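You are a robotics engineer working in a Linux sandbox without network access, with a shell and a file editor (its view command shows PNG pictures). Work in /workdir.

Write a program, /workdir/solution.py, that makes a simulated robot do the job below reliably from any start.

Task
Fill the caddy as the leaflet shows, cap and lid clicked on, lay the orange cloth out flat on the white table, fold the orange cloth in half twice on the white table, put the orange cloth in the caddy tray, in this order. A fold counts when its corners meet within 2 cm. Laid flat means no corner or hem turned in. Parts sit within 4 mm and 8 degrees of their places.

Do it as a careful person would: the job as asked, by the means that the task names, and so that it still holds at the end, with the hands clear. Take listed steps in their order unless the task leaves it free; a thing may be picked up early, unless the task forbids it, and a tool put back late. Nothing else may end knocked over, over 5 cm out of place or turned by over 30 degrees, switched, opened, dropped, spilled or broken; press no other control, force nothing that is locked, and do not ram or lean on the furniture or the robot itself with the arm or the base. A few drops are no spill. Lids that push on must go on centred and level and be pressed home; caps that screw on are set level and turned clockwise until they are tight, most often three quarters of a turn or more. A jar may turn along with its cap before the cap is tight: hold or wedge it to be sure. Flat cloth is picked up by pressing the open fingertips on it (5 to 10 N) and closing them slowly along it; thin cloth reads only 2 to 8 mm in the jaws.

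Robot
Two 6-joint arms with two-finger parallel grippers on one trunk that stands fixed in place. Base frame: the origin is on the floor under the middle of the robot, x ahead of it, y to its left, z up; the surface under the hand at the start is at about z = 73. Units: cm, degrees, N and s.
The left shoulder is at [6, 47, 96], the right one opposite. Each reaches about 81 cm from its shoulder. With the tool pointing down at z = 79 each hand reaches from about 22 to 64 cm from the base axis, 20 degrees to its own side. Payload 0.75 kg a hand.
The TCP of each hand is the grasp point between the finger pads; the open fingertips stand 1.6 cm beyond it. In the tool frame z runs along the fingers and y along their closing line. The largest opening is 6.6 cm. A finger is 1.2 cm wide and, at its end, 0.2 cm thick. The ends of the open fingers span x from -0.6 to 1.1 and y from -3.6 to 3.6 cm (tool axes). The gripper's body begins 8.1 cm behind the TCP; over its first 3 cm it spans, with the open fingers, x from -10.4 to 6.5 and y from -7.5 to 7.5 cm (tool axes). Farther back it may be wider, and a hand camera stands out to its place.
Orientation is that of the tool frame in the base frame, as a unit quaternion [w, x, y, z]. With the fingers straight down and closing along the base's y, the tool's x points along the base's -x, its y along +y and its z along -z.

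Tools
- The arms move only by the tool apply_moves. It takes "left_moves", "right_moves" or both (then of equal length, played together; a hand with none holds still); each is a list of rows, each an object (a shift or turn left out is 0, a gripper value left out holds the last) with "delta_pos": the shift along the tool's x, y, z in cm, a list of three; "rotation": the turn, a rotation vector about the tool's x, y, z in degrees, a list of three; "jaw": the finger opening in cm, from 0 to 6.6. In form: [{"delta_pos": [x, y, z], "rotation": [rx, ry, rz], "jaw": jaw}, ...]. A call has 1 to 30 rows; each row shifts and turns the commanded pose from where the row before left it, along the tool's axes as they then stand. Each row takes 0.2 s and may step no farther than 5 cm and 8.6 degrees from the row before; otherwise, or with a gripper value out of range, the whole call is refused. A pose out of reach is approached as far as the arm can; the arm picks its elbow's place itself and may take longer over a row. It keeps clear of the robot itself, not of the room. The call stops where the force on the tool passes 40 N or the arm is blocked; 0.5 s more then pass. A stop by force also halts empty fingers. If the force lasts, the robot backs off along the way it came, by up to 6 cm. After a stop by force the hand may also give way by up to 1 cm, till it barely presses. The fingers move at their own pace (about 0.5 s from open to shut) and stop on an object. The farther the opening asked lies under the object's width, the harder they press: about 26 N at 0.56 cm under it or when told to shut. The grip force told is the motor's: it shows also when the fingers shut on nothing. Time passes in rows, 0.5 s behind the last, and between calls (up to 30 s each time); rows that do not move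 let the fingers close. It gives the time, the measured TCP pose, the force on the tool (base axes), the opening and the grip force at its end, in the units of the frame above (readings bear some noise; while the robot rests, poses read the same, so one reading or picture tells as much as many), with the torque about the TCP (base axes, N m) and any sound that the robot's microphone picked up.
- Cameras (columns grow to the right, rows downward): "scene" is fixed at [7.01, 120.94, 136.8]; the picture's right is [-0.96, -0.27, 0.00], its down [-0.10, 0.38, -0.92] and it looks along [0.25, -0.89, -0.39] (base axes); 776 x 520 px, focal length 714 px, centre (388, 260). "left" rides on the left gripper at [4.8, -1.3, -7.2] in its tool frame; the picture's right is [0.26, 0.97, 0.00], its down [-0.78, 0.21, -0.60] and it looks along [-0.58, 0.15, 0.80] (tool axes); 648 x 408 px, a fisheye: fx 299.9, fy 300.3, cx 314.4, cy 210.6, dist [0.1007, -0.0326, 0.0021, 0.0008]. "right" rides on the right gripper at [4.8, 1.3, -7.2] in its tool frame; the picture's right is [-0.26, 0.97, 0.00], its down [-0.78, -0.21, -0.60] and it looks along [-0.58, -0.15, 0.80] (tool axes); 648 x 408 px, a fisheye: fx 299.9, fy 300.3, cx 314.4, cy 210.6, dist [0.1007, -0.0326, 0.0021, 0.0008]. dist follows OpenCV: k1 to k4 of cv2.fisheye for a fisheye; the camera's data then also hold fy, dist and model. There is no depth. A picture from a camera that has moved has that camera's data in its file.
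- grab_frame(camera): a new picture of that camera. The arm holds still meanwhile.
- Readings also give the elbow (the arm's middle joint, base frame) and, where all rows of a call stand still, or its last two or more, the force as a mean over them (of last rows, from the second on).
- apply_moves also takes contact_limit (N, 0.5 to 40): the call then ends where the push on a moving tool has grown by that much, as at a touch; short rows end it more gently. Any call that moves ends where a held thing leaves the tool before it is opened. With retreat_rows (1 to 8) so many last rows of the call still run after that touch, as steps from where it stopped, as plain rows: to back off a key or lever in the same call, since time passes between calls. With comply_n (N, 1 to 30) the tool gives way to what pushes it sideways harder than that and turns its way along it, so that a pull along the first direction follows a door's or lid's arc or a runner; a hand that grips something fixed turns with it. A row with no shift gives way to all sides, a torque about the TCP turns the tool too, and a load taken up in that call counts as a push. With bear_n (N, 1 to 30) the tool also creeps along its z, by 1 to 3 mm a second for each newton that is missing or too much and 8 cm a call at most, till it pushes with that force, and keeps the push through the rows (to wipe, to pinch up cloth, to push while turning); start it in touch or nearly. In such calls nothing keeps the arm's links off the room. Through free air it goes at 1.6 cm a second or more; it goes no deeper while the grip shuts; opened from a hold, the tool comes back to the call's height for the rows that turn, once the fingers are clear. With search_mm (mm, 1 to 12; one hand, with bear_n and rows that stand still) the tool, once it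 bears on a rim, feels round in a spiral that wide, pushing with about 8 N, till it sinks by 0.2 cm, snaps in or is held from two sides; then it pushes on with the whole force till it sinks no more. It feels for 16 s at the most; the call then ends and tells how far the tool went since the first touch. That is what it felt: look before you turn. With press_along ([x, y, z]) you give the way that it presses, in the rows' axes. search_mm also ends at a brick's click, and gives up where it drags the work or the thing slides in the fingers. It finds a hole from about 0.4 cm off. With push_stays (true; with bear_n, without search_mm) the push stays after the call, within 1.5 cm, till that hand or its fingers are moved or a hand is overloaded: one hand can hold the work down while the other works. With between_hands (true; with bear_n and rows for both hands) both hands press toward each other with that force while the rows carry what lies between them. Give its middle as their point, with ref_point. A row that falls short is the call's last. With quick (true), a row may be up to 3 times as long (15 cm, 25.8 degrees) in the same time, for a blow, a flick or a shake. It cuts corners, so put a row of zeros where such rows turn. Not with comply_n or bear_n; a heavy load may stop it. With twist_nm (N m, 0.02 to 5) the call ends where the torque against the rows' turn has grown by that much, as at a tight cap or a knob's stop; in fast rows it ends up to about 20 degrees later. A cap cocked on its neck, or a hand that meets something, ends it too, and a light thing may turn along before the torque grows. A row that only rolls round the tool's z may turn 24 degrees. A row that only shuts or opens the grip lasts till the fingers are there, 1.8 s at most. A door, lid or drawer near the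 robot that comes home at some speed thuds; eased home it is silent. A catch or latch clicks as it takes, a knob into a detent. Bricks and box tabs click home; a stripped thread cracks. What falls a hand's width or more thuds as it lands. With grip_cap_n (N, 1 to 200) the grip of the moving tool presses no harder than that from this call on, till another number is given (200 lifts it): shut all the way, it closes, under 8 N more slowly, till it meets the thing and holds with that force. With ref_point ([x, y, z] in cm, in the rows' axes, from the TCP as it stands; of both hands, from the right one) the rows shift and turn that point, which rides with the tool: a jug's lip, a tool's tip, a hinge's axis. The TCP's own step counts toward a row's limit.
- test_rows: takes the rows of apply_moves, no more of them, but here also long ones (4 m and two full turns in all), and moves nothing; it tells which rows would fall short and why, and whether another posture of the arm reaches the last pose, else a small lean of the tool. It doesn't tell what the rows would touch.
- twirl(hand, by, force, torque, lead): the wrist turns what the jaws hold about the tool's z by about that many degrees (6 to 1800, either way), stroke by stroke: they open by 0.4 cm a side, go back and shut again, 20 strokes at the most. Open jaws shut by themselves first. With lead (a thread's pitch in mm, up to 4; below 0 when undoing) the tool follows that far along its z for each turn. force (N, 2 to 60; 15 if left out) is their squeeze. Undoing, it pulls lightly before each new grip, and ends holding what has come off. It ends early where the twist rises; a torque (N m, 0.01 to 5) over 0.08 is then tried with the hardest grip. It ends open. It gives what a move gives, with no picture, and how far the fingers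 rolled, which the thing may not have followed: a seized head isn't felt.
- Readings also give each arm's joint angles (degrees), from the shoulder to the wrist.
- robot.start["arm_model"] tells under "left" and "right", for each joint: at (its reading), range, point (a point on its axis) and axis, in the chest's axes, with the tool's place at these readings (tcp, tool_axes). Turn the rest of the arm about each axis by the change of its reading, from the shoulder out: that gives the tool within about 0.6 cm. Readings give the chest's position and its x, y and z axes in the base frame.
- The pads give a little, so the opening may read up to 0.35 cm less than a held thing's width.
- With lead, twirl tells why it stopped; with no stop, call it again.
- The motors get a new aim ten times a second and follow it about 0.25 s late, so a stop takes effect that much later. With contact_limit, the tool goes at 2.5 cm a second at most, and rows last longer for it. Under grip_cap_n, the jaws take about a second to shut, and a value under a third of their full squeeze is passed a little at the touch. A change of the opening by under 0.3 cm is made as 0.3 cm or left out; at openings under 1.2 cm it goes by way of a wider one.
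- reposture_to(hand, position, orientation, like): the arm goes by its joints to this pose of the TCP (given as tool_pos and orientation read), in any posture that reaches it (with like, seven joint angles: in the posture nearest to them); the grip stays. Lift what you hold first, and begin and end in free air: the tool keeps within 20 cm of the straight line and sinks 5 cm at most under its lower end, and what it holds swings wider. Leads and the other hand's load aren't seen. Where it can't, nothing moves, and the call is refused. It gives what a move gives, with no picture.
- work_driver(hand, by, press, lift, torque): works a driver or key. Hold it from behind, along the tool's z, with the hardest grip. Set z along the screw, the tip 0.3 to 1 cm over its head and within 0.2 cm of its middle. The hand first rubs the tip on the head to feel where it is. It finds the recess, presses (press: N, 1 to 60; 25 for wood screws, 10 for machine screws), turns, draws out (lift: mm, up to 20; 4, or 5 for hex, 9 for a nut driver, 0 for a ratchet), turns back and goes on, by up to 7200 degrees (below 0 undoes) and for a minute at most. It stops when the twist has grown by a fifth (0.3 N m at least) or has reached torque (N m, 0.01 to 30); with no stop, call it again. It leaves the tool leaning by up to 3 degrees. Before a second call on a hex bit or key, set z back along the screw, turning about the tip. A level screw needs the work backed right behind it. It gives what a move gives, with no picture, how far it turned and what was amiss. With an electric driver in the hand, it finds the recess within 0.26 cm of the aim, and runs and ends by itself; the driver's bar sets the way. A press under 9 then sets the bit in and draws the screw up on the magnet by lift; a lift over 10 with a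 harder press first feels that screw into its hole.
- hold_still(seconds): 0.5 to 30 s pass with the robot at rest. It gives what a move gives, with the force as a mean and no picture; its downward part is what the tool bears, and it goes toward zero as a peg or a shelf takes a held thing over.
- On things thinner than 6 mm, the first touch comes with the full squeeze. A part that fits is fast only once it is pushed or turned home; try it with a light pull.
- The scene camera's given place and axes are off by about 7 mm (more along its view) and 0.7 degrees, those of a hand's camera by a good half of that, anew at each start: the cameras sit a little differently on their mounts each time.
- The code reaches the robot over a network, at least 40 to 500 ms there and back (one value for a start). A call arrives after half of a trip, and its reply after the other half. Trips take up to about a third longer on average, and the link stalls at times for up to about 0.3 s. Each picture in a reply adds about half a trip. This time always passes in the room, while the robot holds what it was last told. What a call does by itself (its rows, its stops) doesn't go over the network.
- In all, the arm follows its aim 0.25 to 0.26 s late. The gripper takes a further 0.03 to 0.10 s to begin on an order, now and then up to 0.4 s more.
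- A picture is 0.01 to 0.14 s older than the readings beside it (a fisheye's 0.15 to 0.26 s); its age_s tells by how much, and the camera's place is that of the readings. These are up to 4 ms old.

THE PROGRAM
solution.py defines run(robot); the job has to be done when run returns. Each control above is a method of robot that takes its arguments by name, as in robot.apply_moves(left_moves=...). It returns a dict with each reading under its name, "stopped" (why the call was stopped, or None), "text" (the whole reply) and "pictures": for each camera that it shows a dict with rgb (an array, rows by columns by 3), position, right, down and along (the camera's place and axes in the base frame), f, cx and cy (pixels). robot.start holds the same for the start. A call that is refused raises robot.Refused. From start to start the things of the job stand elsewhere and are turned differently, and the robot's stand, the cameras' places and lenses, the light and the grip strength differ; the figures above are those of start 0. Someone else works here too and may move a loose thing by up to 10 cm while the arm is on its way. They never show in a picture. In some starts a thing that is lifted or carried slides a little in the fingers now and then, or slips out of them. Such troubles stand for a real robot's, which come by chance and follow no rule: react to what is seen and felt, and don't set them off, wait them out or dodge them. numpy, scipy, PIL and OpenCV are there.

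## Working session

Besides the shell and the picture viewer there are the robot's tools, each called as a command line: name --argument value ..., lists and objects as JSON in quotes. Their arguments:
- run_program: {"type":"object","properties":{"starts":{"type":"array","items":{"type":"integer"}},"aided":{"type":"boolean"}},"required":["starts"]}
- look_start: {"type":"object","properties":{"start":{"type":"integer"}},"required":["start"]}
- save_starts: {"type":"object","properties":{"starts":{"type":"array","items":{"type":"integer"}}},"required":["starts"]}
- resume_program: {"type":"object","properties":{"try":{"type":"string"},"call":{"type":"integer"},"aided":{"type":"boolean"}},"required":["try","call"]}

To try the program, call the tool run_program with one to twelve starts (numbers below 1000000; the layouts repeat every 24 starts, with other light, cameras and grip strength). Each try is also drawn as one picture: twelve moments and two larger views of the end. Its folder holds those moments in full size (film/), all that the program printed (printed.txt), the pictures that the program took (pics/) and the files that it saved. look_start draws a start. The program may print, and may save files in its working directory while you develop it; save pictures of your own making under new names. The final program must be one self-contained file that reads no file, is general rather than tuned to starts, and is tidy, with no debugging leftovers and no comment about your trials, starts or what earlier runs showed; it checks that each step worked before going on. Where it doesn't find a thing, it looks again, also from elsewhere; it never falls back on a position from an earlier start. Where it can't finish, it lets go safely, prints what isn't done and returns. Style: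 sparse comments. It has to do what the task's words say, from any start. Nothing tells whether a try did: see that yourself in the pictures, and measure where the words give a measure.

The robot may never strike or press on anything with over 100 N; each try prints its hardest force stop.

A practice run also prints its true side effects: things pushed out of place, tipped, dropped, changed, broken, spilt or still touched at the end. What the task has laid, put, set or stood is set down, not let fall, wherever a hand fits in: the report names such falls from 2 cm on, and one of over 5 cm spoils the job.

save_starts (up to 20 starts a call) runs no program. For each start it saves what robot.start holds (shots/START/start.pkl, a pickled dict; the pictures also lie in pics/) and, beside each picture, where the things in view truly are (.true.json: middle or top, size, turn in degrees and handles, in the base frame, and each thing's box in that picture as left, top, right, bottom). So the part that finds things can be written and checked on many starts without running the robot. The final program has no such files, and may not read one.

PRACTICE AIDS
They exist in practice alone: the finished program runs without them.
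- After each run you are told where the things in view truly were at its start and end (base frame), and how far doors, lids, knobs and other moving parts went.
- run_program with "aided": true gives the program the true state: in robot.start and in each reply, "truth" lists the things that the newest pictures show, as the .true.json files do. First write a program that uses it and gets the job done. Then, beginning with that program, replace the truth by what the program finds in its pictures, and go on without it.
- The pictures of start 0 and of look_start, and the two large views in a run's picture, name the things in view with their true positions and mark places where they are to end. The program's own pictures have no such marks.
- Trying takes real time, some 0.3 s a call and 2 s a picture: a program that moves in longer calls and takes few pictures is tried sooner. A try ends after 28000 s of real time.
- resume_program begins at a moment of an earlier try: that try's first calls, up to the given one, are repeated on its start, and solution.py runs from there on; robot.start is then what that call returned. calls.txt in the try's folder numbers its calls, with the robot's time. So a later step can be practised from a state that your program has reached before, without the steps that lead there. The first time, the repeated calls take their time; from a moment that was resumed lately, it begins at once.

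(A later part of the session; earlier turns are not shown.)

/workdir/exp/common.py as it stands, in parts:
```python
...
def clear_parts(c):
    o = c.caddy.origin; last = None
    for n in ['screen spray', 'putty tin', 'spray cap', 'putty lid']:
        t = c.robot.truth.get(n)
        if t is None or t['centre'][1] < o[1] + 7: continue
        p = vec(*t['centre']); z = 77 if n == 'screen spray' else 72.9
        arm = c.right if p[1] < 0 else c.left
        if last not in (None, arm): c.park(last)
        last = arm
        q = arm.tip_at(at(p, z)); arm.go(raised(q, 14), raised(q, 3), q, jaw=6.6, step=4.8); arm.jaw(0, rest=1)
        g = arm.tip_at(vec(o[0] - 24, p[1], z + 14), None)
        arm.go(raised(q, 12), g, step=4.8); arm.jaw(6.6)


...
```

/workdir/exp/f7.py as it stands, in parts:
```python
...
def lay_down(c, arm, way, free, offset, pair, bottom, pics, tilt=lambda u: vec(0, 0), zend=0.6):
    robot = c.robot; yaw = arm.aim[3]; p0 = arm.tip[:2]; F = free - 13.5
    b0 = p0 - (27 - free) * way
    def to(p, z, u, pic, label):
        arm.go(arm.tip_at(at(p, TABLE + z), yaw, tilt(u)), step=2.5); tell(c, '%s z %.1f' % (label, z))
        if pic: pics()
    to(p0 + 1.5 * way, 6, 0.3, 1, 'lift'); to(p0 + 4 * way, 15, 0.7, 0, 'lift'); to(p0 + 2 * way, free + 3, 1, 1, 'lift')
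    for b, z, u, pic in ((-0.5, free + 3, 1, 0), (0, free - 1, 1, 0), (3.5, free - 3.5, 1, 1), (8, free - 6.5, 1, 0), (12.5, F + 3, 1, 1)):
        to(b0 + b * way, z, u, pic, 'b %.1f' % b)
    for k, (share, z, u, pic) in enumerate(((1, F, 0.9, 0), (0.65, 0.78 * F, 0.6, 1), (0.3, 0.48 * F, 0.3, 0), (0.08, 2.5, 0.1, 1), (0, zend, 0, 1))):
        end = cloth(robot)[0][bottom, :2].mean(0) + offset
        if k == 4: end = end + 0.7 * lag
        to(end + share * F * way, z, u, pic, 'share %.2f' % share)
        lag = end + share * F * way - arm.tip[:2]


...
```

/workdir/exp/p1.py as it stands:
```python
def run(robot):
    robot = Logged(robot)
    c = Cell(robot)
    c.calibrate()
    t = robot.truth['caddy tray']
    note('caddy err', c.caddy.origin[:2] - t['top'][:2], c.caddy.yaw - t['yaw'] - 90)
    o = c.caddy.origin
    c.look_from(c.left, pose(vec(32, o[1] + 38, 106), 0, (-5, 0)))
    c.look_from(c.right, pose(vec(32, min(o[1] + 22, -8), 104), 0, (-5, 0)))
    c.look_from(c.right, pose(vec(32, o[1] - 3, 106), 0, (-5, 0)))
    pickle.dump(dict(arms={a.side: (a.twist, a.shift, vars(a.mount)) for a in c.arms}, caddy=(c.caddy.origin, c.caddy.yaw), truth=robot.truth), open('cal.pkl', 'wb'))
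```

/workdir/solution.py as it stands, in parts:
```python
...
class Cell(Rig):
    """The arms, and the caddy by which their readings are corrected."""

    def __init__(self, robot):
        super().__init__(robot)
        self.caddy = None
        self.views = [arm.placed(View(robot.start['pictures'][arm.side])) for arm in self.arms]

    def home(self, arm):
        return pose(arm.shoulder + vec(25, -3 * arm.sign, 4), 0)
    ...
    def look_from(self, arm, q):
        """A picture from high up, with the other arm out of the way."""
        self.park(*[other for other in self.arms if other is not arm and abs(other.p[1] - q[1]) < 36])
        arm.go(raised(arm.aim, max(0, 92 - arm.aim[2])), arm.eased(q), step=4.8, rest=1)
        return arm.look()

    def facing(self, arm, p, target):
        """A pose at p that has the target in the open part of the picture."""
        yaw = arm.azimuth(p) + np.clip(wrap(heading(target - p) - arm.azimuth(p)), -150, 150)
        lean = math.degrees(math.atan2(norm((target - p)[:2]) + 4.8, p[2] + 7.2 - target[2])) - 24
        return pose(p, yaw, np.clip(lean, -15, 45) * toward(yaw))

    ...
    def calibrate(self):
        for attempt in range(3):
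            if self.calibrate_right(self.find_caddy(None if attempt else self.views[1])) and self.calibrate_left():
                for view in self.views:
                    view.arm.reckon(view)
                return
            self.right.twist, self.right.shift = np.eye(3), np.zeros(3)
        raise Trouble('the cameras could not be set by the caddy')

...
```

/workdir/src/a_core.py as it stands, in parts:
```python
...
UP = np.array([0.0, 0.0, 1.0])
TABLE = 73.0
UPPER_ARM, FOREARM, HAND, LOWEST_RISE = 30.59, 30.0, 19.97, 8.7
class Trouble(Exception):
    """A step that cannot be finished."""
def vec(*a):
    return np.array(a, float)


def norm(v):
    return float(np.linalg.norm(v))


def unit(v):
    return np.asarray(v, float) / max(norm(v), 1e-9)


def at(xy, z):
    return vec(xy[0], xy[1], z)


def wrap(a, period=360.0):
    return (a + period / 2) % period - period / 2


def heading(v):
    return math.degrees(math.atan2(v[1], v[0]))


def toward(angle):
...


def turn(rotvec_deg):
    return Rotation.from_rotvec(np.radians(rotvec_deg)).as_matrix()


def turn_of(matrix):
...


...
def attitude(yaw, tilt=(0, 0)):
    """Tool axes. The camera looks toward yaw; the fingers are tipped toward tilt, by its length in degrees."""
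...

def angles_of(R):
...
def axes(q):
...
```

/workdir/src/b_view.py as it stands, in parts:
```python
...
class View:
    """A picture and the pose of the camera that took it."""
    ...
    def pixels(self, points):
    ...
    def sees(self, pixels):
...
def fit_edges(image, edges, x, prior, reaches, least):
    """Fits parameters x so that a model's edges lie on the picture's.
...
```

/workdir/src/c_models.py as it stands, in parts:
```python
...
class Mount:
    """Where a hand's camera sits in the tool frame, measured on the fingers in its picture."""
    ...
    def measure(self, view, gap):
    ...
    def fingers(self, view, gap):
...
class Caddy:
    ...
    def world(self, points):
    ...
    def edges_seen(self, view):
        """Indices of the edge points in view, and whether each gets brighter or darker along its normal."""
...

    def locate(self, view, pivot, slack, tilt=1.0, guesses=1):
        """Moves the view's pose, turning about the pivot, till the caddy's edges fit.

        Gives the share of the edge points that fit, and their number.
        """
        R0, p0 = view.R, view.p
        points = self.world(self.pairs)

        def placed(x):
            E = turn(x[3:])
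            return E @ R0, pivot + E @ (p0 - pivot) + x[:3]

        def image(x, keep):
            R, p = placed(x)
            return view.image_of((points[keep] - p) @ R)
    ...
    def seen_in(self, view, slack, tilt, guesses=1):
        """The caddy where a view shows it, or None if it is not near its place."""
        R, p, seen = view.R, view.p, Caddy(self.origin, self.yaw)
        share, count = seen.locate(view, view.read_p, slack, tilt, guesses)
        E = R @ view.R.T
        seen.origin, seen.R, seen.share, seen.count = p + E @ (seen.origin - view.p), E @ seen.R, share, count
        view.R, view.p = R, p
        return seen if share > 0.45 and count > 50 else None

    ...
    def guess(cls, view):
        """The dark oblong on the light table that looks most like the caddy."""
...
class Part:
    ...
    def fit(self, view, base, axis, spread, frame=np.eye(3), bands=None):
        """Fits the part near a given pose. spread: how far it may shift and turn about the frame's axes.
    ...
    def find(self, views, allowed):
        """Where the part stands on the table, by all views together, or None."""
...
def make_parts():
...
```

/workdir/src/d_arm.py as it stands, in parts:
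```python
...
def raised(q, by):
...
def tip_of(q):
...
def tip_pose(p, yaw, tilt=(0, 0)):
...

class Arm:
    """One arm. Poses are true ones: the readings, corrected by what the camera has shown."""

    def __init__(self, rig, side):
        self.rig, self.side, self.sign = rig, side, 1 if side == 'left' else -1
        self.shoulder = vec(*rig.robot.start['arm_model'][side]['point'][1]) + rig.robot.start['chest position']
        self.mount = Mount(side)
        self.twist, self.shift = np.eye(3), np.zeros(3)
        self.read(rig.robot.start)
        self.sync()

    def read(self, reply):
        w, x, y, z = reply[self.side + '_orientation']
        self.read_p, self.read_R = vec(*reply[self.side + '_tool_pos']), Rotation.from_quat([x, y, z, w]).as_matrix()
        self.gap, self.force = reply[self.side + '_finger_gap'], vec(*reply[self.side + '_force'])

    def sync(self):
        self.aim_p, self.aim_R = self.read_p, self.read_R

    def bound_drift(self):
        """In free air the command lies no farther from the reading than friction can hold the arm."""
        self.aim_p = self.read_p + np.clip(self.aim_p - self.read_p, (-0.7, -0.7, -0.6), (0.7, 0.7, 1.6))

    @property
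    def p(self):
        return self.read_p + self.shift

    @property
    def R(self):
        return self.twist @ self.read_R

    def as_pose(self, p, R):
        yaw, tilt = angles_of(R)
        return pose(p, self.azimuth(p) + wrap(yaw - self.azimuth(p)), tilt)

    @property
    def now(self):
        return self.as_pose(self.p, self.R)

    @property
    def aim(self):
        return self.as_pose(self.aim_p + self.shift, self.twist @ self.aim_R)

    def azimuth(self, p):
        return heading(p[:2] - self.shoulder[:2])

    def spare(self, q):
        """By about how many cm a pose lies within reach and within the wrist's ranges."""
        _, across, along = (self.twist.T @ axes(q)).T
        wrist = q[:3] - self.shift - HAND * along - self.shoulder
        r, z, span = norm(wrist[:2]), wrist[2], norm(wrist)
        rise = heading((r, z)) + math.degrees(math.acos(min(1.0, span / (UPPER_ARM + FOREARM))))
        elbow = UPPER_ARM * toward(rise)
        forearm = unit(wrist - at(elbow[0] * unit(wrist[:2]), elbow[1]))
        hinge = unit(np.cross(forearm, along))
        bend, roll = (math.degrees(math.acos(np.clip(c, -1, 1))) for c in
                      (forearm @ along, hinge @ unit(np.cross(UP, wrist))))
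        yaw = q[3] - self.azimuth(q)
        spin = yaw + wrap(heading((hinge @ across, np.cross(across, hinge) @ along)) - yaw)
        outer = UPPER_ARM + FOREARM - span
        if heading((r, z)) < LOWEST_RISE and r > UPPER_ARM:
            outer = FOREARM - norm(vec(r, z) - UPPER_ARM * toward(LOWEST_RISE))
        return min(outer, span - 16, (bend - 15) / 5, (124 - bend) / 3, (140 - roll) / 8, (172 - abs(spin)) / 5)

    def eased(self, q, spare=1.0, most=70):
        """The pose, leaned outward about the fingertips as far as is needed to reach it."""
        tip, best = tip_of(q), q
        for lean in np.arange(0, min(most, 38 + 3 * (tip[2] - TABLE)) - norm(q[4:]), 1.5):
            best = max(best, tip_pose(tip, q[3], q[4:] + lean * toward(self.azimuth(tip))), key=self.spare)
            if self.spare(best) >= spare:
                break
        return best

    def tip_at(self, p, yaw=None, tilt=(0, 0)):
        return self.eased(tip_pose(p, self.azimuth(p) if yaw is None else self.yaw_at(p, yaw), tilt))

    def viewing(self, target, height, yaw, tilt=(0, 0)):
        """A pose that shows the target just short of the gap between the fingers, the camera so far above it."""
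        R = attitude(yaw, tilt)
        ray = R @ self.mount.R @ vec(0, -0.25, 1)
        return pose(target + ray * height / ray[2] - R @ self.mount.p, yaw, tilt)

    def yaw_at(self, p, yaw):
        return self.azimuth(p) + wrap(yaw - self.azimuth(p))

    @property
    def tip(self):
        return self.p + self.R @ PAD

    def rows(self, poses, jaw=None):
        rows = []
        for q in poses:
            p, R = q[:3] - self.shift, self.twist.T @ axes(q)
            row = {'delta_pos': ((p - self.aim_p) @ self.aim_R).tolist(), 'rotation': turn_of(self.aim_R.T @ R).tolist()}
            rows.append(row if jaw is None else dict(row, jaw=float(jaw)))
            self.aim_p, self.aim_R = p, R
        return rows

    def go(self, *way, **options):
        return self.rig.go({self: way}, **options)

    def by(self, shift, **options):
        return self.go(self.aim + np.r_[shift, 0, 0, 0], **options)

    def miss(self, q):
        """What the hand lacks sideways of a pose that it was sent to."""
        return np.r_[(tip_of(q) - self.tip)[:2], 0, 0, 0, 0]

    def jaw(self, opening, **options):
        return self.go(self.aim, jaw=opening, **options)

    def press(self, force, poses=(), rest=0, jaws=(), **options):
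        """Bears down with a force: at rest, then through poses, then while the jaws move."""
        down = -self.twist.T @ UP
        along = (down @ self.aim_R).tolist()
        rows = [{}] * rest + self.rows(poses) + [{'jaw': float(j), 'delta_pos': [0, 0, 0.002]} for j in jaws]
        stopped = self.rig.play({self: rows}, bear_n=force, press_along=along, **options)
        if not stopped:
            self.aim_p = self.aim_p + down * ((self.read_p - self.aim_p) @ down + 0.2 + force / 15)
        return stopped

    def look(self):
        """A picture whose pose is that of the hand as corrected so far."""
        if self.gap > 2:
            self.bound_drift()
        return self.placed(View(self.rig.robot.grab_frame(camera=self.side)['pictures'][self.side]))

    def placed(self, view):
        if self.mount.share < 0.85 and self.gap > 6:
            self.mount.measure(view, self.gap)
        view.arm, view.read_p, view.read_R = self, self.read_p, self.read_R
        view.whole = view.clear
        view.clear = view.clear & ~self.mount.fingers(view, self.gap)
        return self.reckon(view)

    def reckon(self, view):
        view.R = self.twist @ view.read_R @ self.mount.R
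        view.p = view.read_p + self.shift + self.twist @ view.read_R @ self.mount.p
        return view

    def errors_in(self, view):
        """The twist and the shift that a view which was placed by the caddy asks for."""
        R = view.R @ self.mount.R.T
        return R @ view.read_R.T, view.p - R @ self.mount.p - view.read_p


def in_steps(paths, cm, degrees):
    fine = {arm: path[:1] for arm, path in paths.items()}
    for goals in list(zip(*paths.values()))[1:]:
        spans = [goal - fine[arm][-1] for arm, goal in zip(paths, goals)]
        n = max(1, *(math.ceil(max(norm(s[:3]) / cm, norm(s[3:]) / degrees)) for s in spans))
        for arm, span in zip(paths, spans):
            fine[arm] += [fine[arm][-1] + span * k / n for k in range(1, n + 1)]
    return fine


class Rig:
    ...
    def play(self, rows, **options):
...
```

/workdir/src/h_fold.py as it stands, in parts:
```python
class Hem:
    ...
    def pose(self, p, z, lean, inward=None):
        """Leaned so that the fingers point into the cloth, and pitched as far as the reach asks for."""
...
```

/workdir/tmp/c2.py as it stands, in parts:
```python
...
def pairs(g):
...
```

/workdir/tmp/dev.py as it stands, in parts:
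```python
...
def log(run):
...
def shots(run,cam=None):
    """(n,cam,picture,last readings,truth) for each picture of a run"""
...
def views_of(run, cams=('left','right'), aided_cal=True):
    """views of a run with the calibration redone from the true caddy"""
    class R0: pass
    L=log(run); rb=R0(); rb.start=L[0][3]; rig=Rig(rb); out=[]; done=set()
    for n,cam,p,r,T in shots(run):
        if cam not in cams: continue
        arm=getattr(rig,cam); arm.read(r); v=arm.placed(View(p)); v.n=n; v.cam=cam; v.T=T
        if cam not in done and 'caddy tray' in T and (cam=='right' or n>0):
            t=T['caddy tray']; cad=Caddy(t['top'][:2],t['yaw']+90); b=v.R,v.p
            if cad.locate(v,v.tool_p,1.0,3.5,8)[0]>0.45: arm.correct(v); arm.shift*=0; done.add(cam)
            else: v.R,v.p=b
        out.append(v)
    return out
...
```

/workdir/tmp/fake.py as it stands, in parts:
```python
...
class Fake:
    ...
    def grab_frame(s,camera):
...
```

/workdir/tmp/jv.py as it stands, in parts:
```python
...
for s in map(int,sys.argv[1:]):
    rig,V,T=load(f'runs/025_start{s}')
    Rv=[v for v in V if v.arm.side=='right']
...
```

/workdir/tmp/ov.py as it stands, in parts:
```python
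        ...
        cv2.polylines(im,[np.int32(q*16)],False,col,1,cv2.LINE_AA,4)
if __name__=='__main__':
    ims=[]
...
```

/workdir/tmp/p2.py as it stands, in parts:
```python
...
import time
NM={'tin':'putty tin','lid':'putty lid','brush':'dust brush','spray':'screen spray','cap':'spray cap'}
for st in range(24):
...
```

```bash
cd /workdir
cp src/d_arm.py tmp/d_arm_old.py
python3 - <<'E'
p='src/d_arm.py'; s=open(p).read()
head=s[:s.index("class Arm:")]; tail=s[s.index("def in_steps"):]
arm='''class Arm:
    """One arm. Poses are true ones: the readings, corrected for the offsets of the joints."""

    def __init__(self, rig, side):
        self.rig, self.side, self.sign = rig, side, 1 if side == 'left' else -1
        self.shoulder = vec(*rig.robot.start['arm_model'][side]['point'][1]) + rig.robot.start['chest position']
        self.mount = Mount(side)
        self.offsets = np.zeros(6)
        self.read(rig.robot.start)
        self.sync()

    def read(self, reply):
        w, x, y, z = reply[self.side + '_orientation']
        self.reading = vec(*reply[self.side + '_tool_pos']), Rotation.from_quat([x, y, z, w]).as_matrix()
        self.gap, self.force = reply[self.side + '_finger_gap'], vec(*reply[self.side + '_force'])

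    def sync(self):
        self.command = self.reading

    def bound_drift(self):
        """In free air the command lies no farther from the reading than friction can hold the arm."""
        p, R = self.command
        self.command = self.reading[0] + np.clip(p - self.reading[0], (-0.7, -0.7, -0.6), (0.7, 0.7, 1.6)), R

    def links(self, p, R):
        """Wrist and elbow from the shoulder, and the axes of the six joints, with the tool at a pose."""
        wrist = p - HAND * R[:, 2] - self.shoulder
        out, side = unit(wrist[:2]), unit(vec(-wrist[1], wrist[0], 0))
        bent = math.degrees(math.acos(min(1.0, norm(wrist) / (UPPER_ARM + FOREARM))))
        r, z = UPPER_ARM * toward(heading((norm(wrist[:2]), wrist[2])) + bent)
        forearm = unit(wrist - at(r * out, z))
        return wrist, at(r * out, z), np.array([UP, side, side, forearm, unit(np.cross(forearm, R[:, 2])), R[:, 2]])

    def levers(self, p, R):
        """The shift and the turn of the tool for a degree of each joint."""
        wrist, elbow, joints = self.links(p, R)
        arms = p - self.shoulder - np.array([0 * wrist, 0 * wrist, elbow, wrist, wrist, wrist])
        return np.hstack([np.radians(np.cross(joints, arms)), joints]).T

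    def true(self, p, R):
        error = self.levers(p, R) @ self.offsets
        return p + error[:3], turn(error[3:]) @ R

    def told(self, q, rounds=3):
        """What the robot reads when the hand is truly at a pose."""
        goal = p, R = q[:3], axes(q)
        for _ in range(rounds):
            error = self.levers(p, R) @ self.offsets
            p, R = goal[0] - error[:3], turn(-error[3:]) @ goal[1]
        return p, R

    def as_pose(self, p, R):
        yaw, tilt = angles_of(R)
        return pose(p, self.yaw_at(p, yaw), tilt)

    @property
    def now(self):
        return self.as_pose(*self.true(*self.reading))

    @property
    def aim(self):
        return self.as_pose(*self.true(*self.command))

    @property
    def tip(self):
        return tip_of(self.now)

    def azimuth(self, p):
        return heading(p[:2] - self.shoulder[:2])

    def yaw_at(self, p, yaw):
        return self.azimuth(p) + wrap(yaw - self.azimuth(p))

    def spare(self, q):
        """By about how many cm a pose lies within reach and within the wrist's ranges."""
        p, R = self.told(q, 1)
        wrist, _, (_, side, _, forearm, hinge, along) = self.links(p, R)
        bend, roll = (math.degrees(math.acos(np.clip(c, -1, 1))) for c in (forearm @ along, hinge @ side))
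        yaw = q[3] - self.azimuth(q)
        spin = yaw + wrap(heading((hinge @ R[:, 1], -hinge @ R[:, 0] * -1)) - yaw)
        r, z = norm(wrist[:2]), wrist[2]
        outer = UPPER_ARM + FOREARM - norm(wrist)
        if heading((r, z)) < LOWEST_RISE and r > UPPER_ARM:
            outer = FOREARM - norm(vec(r, z) - UPPER_ARM * toward(LOWEST_RISE))
        return min(outer, norm(wrist) - 16, (bend - 15) / 5, (124 - bend) / 3, (140 - roll) / 8, (172 - abs(spin)) / 5)

    def eased(self, q, spare=1.0, most=70):
        """The pose, leaned outward about the fingertips as far as is needed to reach it."""
        tip, best = tip_of(q), (self.spare(q), q)
        for lean in np.arange(1.5, min(most, 38 + 3 * (tip[2] - TABLE)) - norm(q[4:]), 1.5):
            if best[0] >= spare:
                break
            leaned = tip_pose(tip, q[3], q[4:] + lean * toward(self.azimuth(tip)))
            best = max(best, (self.spare(leaned), leaned), key=lambda option: option[0])
        return best[1]

    def tip_at(self, p, yaw=None, tilt=(0, 0)):
        return self.eased(tip_pose(p, self.azimuth(p) if yaw is None else self.yaw_at(p, yaw), tilt))

    def viewing(self, target, height, yaw, tilt=(0, 0)):
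        """A pose that shows the target just short of the gap between the fingers, the camera so far above it."""
        R = attitude(yaw, tilt)
        ray = R @ self.mount.R @ vec(0, -0.25, 1)
        return pose(target + ray * height / ray[2] - R @ self.mount.p, yaw, tilt)

    def rows(self, poses, jaw=None):
        rows = []
        for q in poses:
            (p0, R0), (p, R) = self.command, self.told(q)
            row = {'delta_pos': ((p - p0) @ R0).tolist(), 'rotation': turn_of(R0.T @ R).tolist()}
            rows.append(row if jaw is None else dict(row, jaw=float(jaw)))
            self.command = p, R
        return rows

    def go(self, *way, **options):
        return self.rig.go({self: way}, **options)

    def miss(self, q):
        """What the hand lacks sideways of a pose that it was sent to."""
        return np.r_[(tip_of(q) - self.tip)[:2], 0, 0, 0, 0]

    def jaw(self, opening, **options):
        return self.go(self.aim, jaw=opening, **options)

    def press(self, force, poses=(), rest=0, jaws=(), **options):
        """Bears down with a force: at rest, then through poses, then while the jaws move."""
        along = -axes(self.aim)[2]
        down = self.command[1] @ along
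        rows = [{}] * rest + self.rows(poses) + [{'jaw': float(j), 'delta_pos': [0, 0, 0.002]} for j in jaws]
        stopped = self.rig.play({self: rows}, bear_n=force, press_along=along.tolist(), **options)
        if not stopped:
            p, R = self.command
            self.command = p + down * ((self.reading[0] - p) @ down + 0.2 + force / 15), R
        return stopped

    def look(self):
        if self.gap > 2:
            self.bound_drift()
        return self.placed(View(self.rig.robot.grab_frame(camera=self.side)['pictures'][self.side]))

    def placed(self, view):
        if self.mount.share < 0.85 and self.gap > 6:
            self.mount.measure(view, self.gap)
        view.arm, view.reading, view.whole = self, self.reading, view.clear
        view.clear = view.clear & ~self.mount.fingers(view, self.gap)
        return self.reckon(view)

    def reckon(self, view, error=np.zeros(6)):
        """Sets a view's pose by the readings that it was taken at."""
        p, R = self.true(*view.reading)
        R = turn(error[3:]) @ R
        view.R, view.p = R @ self.mount.R, p + error[:3] + R @ self.mount.p
        return view

    def error_in(self, view):
        """By how much the readings miss a view that was placed by the caddy."""
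        R = view.R @ self.mount.R.T
        return np.r_[view.p - R @ self.mount.p - view.reading[0], turn_of(R @ view.reading[1].T)]


'''.replace("-hinge @ R[:, 0] * -1","hinge @ R[:, 0]")
open(p,'w').write(head+arm+tail)
p='src/c_models.py'; s=open(p).read()
s=s.replace("seen.locate(view, view.read_p, slack","seen.locate(view, slack")
s=s.replace("def locate(self, view, pivot, slack, tilt=1.0, guesses=1):","def locate(self, view, slack, tilt=1.0, guesses=1):")
s=s.replace('"""Moves the view\'s pose, turning about the pivot, till','"""Moves the view\'s pose till')
s=s.replace("R0, p0 = view.R, view.p\n","R0, p0, pivot = view.R, view.p, view.reading[0]\n")
open(p,'w').write(s)
E
cat > tmp/jc.py <<'E'
from dev import *
def note(*a): pass
NAMES=dict(tin='putty tin',lid='putty lid',brush='dust brush',spray='screen spray',cap='spray cap')
def load(run):
    class R0: pass
    L=log(run); rb=R0(); rb.start=L[0][3]; rig=Rig(rb); out=[]; T={}
    for e in L:
        for t in e[3].get('truth') or []: T.setdefault(t['name'],t)
    for n,cam,p,r,tt in shots(run):
        if cam=='scene': continue
        arm=getattr(rig,cam); arm.read(r); v=arm.placed(View(p)); v.n=n; v.T=tt; v.gap=arm.gap; out.append(v)
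    return rig,out,T
def adjust(rig, caddy, views, sv=(0.1,0.15), sa=(0.25,2)):
    roots, rows = np.vstack([np.sqrt(v.grey) for v in views]), views[0].grey.shape[0]
    usual = [np.linalg.inv(arm.levers(arm.shoulder + vec(42, 0, -8), attitude(0))) for arm in rig.arms]
    def place(x):
        caddy.origin, caddy.R = at(x, TABLE), turn([0, 0, x[2]])
        errors = x[3:].reshape(-1, 6)
        for arm, to_joints, error in zip(rig.arms, usual, errors):
            arm.offsets = to_joints @ error
        for view, error in zip(views, errors[2:]):
            view.arm.reckon(view, error)
    def edges(x):
        place(x)
        seen = [caddy.edges_seen(v) for v in views]
        def image(x):
            place(x)
            return np.concatenate([v.pixels(caddy.world(caddy.pairs[keep])) + (0, k * rows) for k, (v, (keep, _)) in enumerate(zip(views, seen))])
        return np.concatenate([s for _, s in seen]), image
    x = np.r_[caddy.origin[:2], caddy.yaw, np.zeros(12), np.ravel([v.arm.error_in(v) for v in views])]
    mean = np.r_[x[:3], np.zeros(len(x) - 3)]
    spread = np.r_[9, 9, 20, ([sa[0]] * 3 + [sa[1]] * 3) * 2, ([sv[0]] * 3 + [sv[1]] * 3) * len(views)]
    x, share, count = fit_edges(roots, edges, x, (mean, spread), (3, 5, 4, 3, 2, 2), 0.15)
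    place(x)
    return x, share
if __name__=='__main__':
  import time
  for s in map(int,sys.argv[1:]):
    rig,V,T=load(f'runs/025_start{s}'); t0=time.time()
    Rv=[v for v in V if v.arm.side=='right']; Lv=[v for v in V if v.arm.side=='left']
    used=[]; cad=None
    for v in Rv[:4]+Lv[1:2]:
        c=cad or Caddy.guess(v)
        v.arm.reckon(v); sh,cn=c.locate(v,3 if v.arm.side=='right' else 1,3.5,8)
        if sh>0.65 and cn>80: cad=c; used.append(v); x,share=adjust(rig,cad,used)
    tr=T['caddy tray']
    print(s,len(used),'share %.2f'%share,'caddy err',x[:2]-tr['top'][:2],'%.1f'%x[2],'arms',x[3:15].round(1),'dev',np.abs(x[15:].reshape(-1,2,3)).max((0,2)),'%.0fs'%(time.time()-t0))
    P=make_parts(); errs={'left':[],'right':[]}
    for v in V:
        if v.arm.side not in [u.arm.side for u in used]: continue
        v.arm.reckon(v)
        for n in ('tin','lid','cap'):
            t=T[NAMES[n]]; b=at(t['centre'],73)
            if not v.sees(v.pixels(b[None]+UP))[0] or norm(b-v.p)>55: continue
            b2,_,sh=P[n].fit(v,b,UP,[1,1,.1,.1,.1,.1])
            if sh>0.6: errs[v.arm.side].append((b2-b)[:2])
    print('    parts', *['%s mean %s sd %s n%d'%(k[0],np.mean(e,0),np.std(e,0),len(e)) for k,e in errs.items() if e])
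E
export OMP_NUM_THREADS=1 OPENBLAS_NUM_THREADS=1; python3 tmp/jc.py 0 1 2 4 5 7 > tmp/o1.txt & python3 tmp/jc.py 12 13 16 19 21 22 > tmp/o2.txt; wait; cat tmp/o1.txt tmp/o2.txt
```

```text
0 4 share 0.82 caddy err [ 1.31 -0.26] -0.9 arms [ 0.   0.   0.   0.   0.   0.   0.6  0.1  0.6  2.5 -3.1 -5.8] dev [0.32 0.2 ] 2s
    parts r mean [1.19 0.25] sd [0.29 0.19] n8
1 5 share 0.93 caddy err [ 0.23 -0.6 ] -0.6 arms [-0.3  0.1  0.4 -3.7 -0.   4.8 -0.  -0.5  0.1  1.2  1.5 -0. ] dev [0.1  0.18] 3s
    parts l mean [ 0.07 -0.55] sd [0.11 0.12] n5 r mean [ 0.21 -0.36] sd [0.16 0.2 ] n13
2 4 share 0.92 caddy err [0.04 0.2 ] 0.5 arms [ 0.   0.   0.   0.   0.   0.   0.1 -0.1  0.1 -2.5  2.9  6.4] dev [0.12 0.19] 2s
    parts r mean [-0.32  0.56] sd [0.1  0.28] n13
4 4 share 0.83 caddy err [0.2  0.12] 0.6 arms [ 0.   0.   0.   0.   0.   0.   0.1 -0.2  0.4 -3.   0.7  7.7] dev [0.13 0.16] 2s
    parts r mean [-0.02  0.05] sd [0.1  0.24] n16
5 5 share 0.93 caddy err [ 0.21 -0.43] -0.5 arms [-0.3  0.2  0.2 -1.9  0.3  3.9 -0.2 -0.4  0.1 -0.1  1.2  5.3] dev [0.13 0.12] 2s
    parts l mean [ 0.02 -0.48] sd [0.03 0.06] n5 r mean [ 0.17 -0.2 ] sd [0.15 0.12] n10
7 5 share 0.88 caddy err [1.26 0.04] 0.1 arms [-0.2  0.5  0.   0.2 -0.2  0.5  1.1 -0.1  0.3  4.4 -2.5 -0.1] dev [0.12 0.1 ] 2s
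    parts l mean [0.97 0.11] sd [0.06 0.12] n4 r mean [1.14 0.19] sd [0.13 0.1 ] n22
12 4 share 0.90 caddy err [ 0.91 -0.06] 0.3 arms [ 0.   0.   0.   0.   0.   0.   0.7  0.   0.4 -0.8 -2.9 -1. ] dev [0.15 0.09] 2s
    parts r mean [ 0.66 -0.03] sd [0.07 0.13] n7
13 5 share 0.89 caddy err [0.28 0.02] 0.6 arms [-0.2  0.2  0.2  2.9  0.3  2.   0.2 -0.2  0.3  0.7  1.  -0.1] dev [0.12 0.17] 3s
    parts l mean [-0.    0.22] sd [0.09 0.11] n5 r mean [0.06 0.09] sd [0.2  0.25] n17
16 5 share 0.91 caddy err [ 0.52 -0.36] -0.2 arms [-0.4  0.3  0.3 -0.7  1.2 -3.9  0.4 -0.4  0.1 -0.9  0.5  1.9] dev [0.11 0.11] 3s
    parts l mean [ 0.2  -0.34] sd [0.07 0.24] n6 r mean [ 0.42 -0.18] sd [0.07 0.15] n16
19 4 share 0.86 caddy err [0.32 0.25] 0.3 arms [ 0.   0.   0.   0.   0.   0.   0.4 -0.   0.4 -1.4  1.   1.8] dev [0.14 0.17] 2s
    parts r mean [0.13 0.28] sd [0.16 0.28] n19
21 5 share 0.90 caddy err [ 0.85 -0.47] -0.3 arms [-0.1  0.3  0.3 -2.2 -0.4  1.6  0.5 -0.2  0.6 -2.9 -3.4  2.3] dev [0.25 0.16] 2s
    parts l mean [ 0.42 -0.36] sd [0.22 0.16] n7 r mean [ 0.68 -0.23] sd [0.19 0.26] n15
22 4 share 0.82 caddy err [-0.38  0.39] 1.5 arms [ 0.   0.   0.   0.   0.   0.  -0.4  0.1  0.5  2.7  2.5 -3.9] dev [0.16 0.22] 2s
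    parts r mean [-0.79  0.15] sd [0.42 0.23] n16
```

```bash
cd /workdir; cat > src/e_cell.py <<'E'


# ---------------------------------------------------------------- the work place

class Cell(Rig):
    """The arms, and the caddy by which their readings are corrected."""

    def __init__(self, robot):
        super().__init__(robot)
        self.caddy = None
        self.views = [arm.placed(View(robot.start['pictures'][arm.side])) for arm in self.arms]

    def home(self, arm):
        return pose(arm.shoulder + vec(25, -3 * arm.sign, 4), 0)

    def park(self, *arms):
        ways = {arm: [raised(arm.aim, max(0, 92 - arm.aim[2])), self.home(arm)]
                for arm in arms if norm(arm.aim - self.home(arm)) > 3}
        if ways:
            self.go(ways, step=4.8)

    def look_from(self, arm, q):
        """A picture from high up, with the other arm out of the way."""
        self.park(*[other for other in self.arms if other is not arm and abs(other.now[1] - q[1]) < 45])
        arm.go(raised(arm.aim, max(0, 92 - arm.aim[2])), arm.eased(q), step=4.8, jaw=6.6, rest=1)
        return arm.look()

    def facing(self, arm, p, target):
        """A pose at p that has the target in the open part of the picture."""
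        yaw = arm.azimuth(p) + np.clip(wrap(heading(target - p) - arm.azimuth(p)), -150, 150)
        lean = math.degrees(math.atan2(norm((target - p)[:2]) + 4.8, p[2] + 7.2 - target[2])) - 20
        return pose(p, yaw, np.clip(lean, -15, 45) * toward(yaw))

    def adjust(self, views):
        """Fits the caddy's place and the offsets of all joints to views that were each placed by the caddy."""
        caddy, rows = self.caddy, views[0].grey.shape[0]
        usual = [np.linalg.inv(arm.levers(arm.shoulder + vec(42, 0, -8), attitude(0))) for arm in self.arms]

        def place(x):
            caddy.origin, caddy.R = at(x, TABLE), turn([0, 0, x[2]])
            errors = x[3:].reshape(-1, 6)
            for arm, to_joints, error in zip(self.arms, usual, errors):
                arm.offsets = to_joints @ error
            for view, error in zip(views, errors[2:]):
                view.arm.reckon(view, error)

        def edges(x):
            place(x)
            kept, signs = zip(*map(caddy.edges_seen, views))

            def image(x):
                place(x)
                return np.concatenate([view.pixels(caddy.world(caddy.pairs[keep])) + (0, k * rows)
                                       for k, (view, keep) in enumerate(zip(views, kept))])

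            return np.concatenate(signs), image

        x = np.r_[caddy.origin[:2], caddy.yaw, np.zeros(12), np.ravel([view.arm.error_in(view) for view in views])]
        prior = np.r_[x[:3], 0 * x[3:]], np.r_[9, 9, 20, ([0.2] * 3 + [2] * 3) * 2, ([0.1] * 3 + [0.15] * 3) * len(views)]
        x, share, _ = fit_edges(np.vstack([view.grey for view in views]), edges, x, prior, (3, 5, 4, 3, 2, 2), 5)
        place(x)
        self.fit_note = share, x
        return share > 0.7 and np.abs(x[15:]).max() < 0.6

    def sight(self, view, used):
        """Adds a view to those that the calibration rests on, if it shows the caddy."""
        caddy = self.caddy or Caddy.guess(view)
        share, count = caddy.locate(view.arm.reckon(view), 1.5 if used and view.arm is self.left else 3, 3.5, 8)
        if share > 0.65 and count > 80:
            self.caddy = caddy
            used.append(view)
            return self.adjust(used)
        return False

    def calibrate(self):
        for y in (-25, -40, -12):
            self.caddy, used = None, []
            if y != -25 or not self.sight(self.views[1], used):
                self.views.append(self.look_from(self.right, pose(vec(32, y, 108), 0)))
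                if not self.sight(self.views[-1], used):
                    continue
            middle, good = self.caddy.world([2, 0, 0]), []
            for arm, p in ((self.right, middle + vec(-17, -11, 31)), (self.right, middle + vec(-8, 0, 21)),
                           (self.right, middle + vec(-17, 19, 29)), (self.left, vec(30, max(middle[1] + 22, -8), 102))):
                self.views.append(self.look_from(arm, self.facing(arm, p, middle)))
                good.append(self.sight(self.views[-1], used))
            if good[-1] and len(used) > 3:
                for view in self.views:
                    view.arm.reckon(view)
                return
        raise Trouble('the cameras could not be set by the caddy')
E
cat > tmp/pf.py <<'E'
from jc import *
import time
def cal(run,nr=4):
    rig,V,T=load(run); c=object.__new__(Cell); vars(c).update(vars(rig)); c.caddy=None; used=[]
    Rv=[v for v in V if v.arm.side=='right']; Lv=[v for v in V if v.arm.side=='left']
    ok=[c.sight(v,used) for v in Rv[:nr]+Lv[1:2]]
    for v in V: v.arm.reckon(v)
    return c,V,T,ok
if __name__=='__main__':
  for s in map(int,sys.argv[1:]):
    c,V,T,ok=cal(f'runs/025_start{s}'); sh,x=c.fit_note
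    off=c.caddy.origin[:2]-T['caddy tray']['top'][:2]
    print(s,np.int8(ok),'%.2f'%sh,off,'%.1f'%x[2],'z',x[[5,11]],'dev %.2f'%np.abs(x[15:]).max(),end=' ')
    Rv=[v for v in V if v.arm.side=='right'][:3]; Lv=[v for v in V if v.arm.side=='left'][:2] if ok[-1] else []
    t0=time.time()
    for n,p in make_parts().items():
        b=p.find(Rv+Lv,lambda b:24<b[0]<62 and -60<b[1]<35)
        print(n,None if b is None else '%.1f'%norm(b[:2]-off-T[NAMES[n]]['centre'][:2]),end=' ')
    print('%.0fs'%(time.time()-t0))
E
export OMP_NUM_THREADS=1 OPENBLAS_NUM_THREADS=1; python3 tmp/pf.py 0 1 2 4 5 7 > tmp/o1.txt & python3 tmp/pf.py 12 13 16 19 21 22 > tmp/o2.txt; wait; cat tmp/o1.txt tmp/o2.txt
```

```text
0 [1 1 1 1] 0.89 [ 1.02 -0.04] -0.3 z [0.   0.34] dev 0.17 tin 0.3 lid 0.3 brush 0.1 spray 0.2 cap 0.5 1s
1 [1 1 1 1 1] 0.97 [ 0.08 -0.5 ] -0.6 z [ 0.31 -0.03] dev 0.17 tin 0.3 lid 0.1 brush 0.3 spray 0.0 cap 0.1 1s
2 [1 1 1 1] 0.95 [-0.18  0.18] 0.4 z [0.   0.01] dev 0.15 tin 0.3 lid 2.2 brush 0.2 spray 0.5 cap 0.8 1s
4 [1 1 1 1] 0.91 [-0.09  0.05] 0.5 z [0.   0.26] dev 0.12 tin 0.3 lid 0.3 brush 0.4 spray 0.1 cap 1.8 0s
5 [1 1 1 1 1] 0.97 [ 0.03 -0.37] -0.5 z [0.21 0.02] dev 0.11 tin 0.2 lid 0.2 brush 0.2 spray 0.4 cap 0.3 1s
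7 [1 1 1 1 1] 0.95 [1.03 0.09] 0.1 z [0.01 0.25] dev 0.15 tin 0.3 lid 0.4 brush 0.1 spray 0.6 cap 0.1 1s
12 [1 1 1 1] 0.97 [ 0.68 -0.17] -0.0 z [0.   0.36] dev 0.15 tin 0.2 lid 0.6 brush 0.2 spray 1.4 cap 1.6 0s
13 [1 1 1 1 1] 0.94 [0.   0.01] 0.3 z [0.12 0.19] dev 0.15 tin 0.1 lid 0.2 brush 0.2 spray None cap 0.3 1s
16 [1 1 1 1 1] 0.95 [ 0.32 -0.28] -0.1 z [0.26 0.06] dev 0.12 tin 0.1 lid 0.3 brush 0.2 spray 0.2 cap 0.1 1s
19 [1 1 1 1] 0.92 [0.1  0.16] 0.2 z [0.   0.13] dev 0.09 tin 0.2 lid 0.6 brush 0.2 spray 0.4 cap 0.1 0s
21 [1 1 1 1 1] 0.95 [ 0.62 -0.45] -0.3 z [0.18 0.52] dev 0.28 tin 0.4 lid 0.2 brush 0.3 spray None cap 0.2 1s
22 [1 1 1 1] 0.88 [-0.44  0.27] 1.1 z [0.   0.29] dev 0.19 tin 0.2 lid 1.1 brush 0.2 spray 0.7 cap 0.6 1s
```

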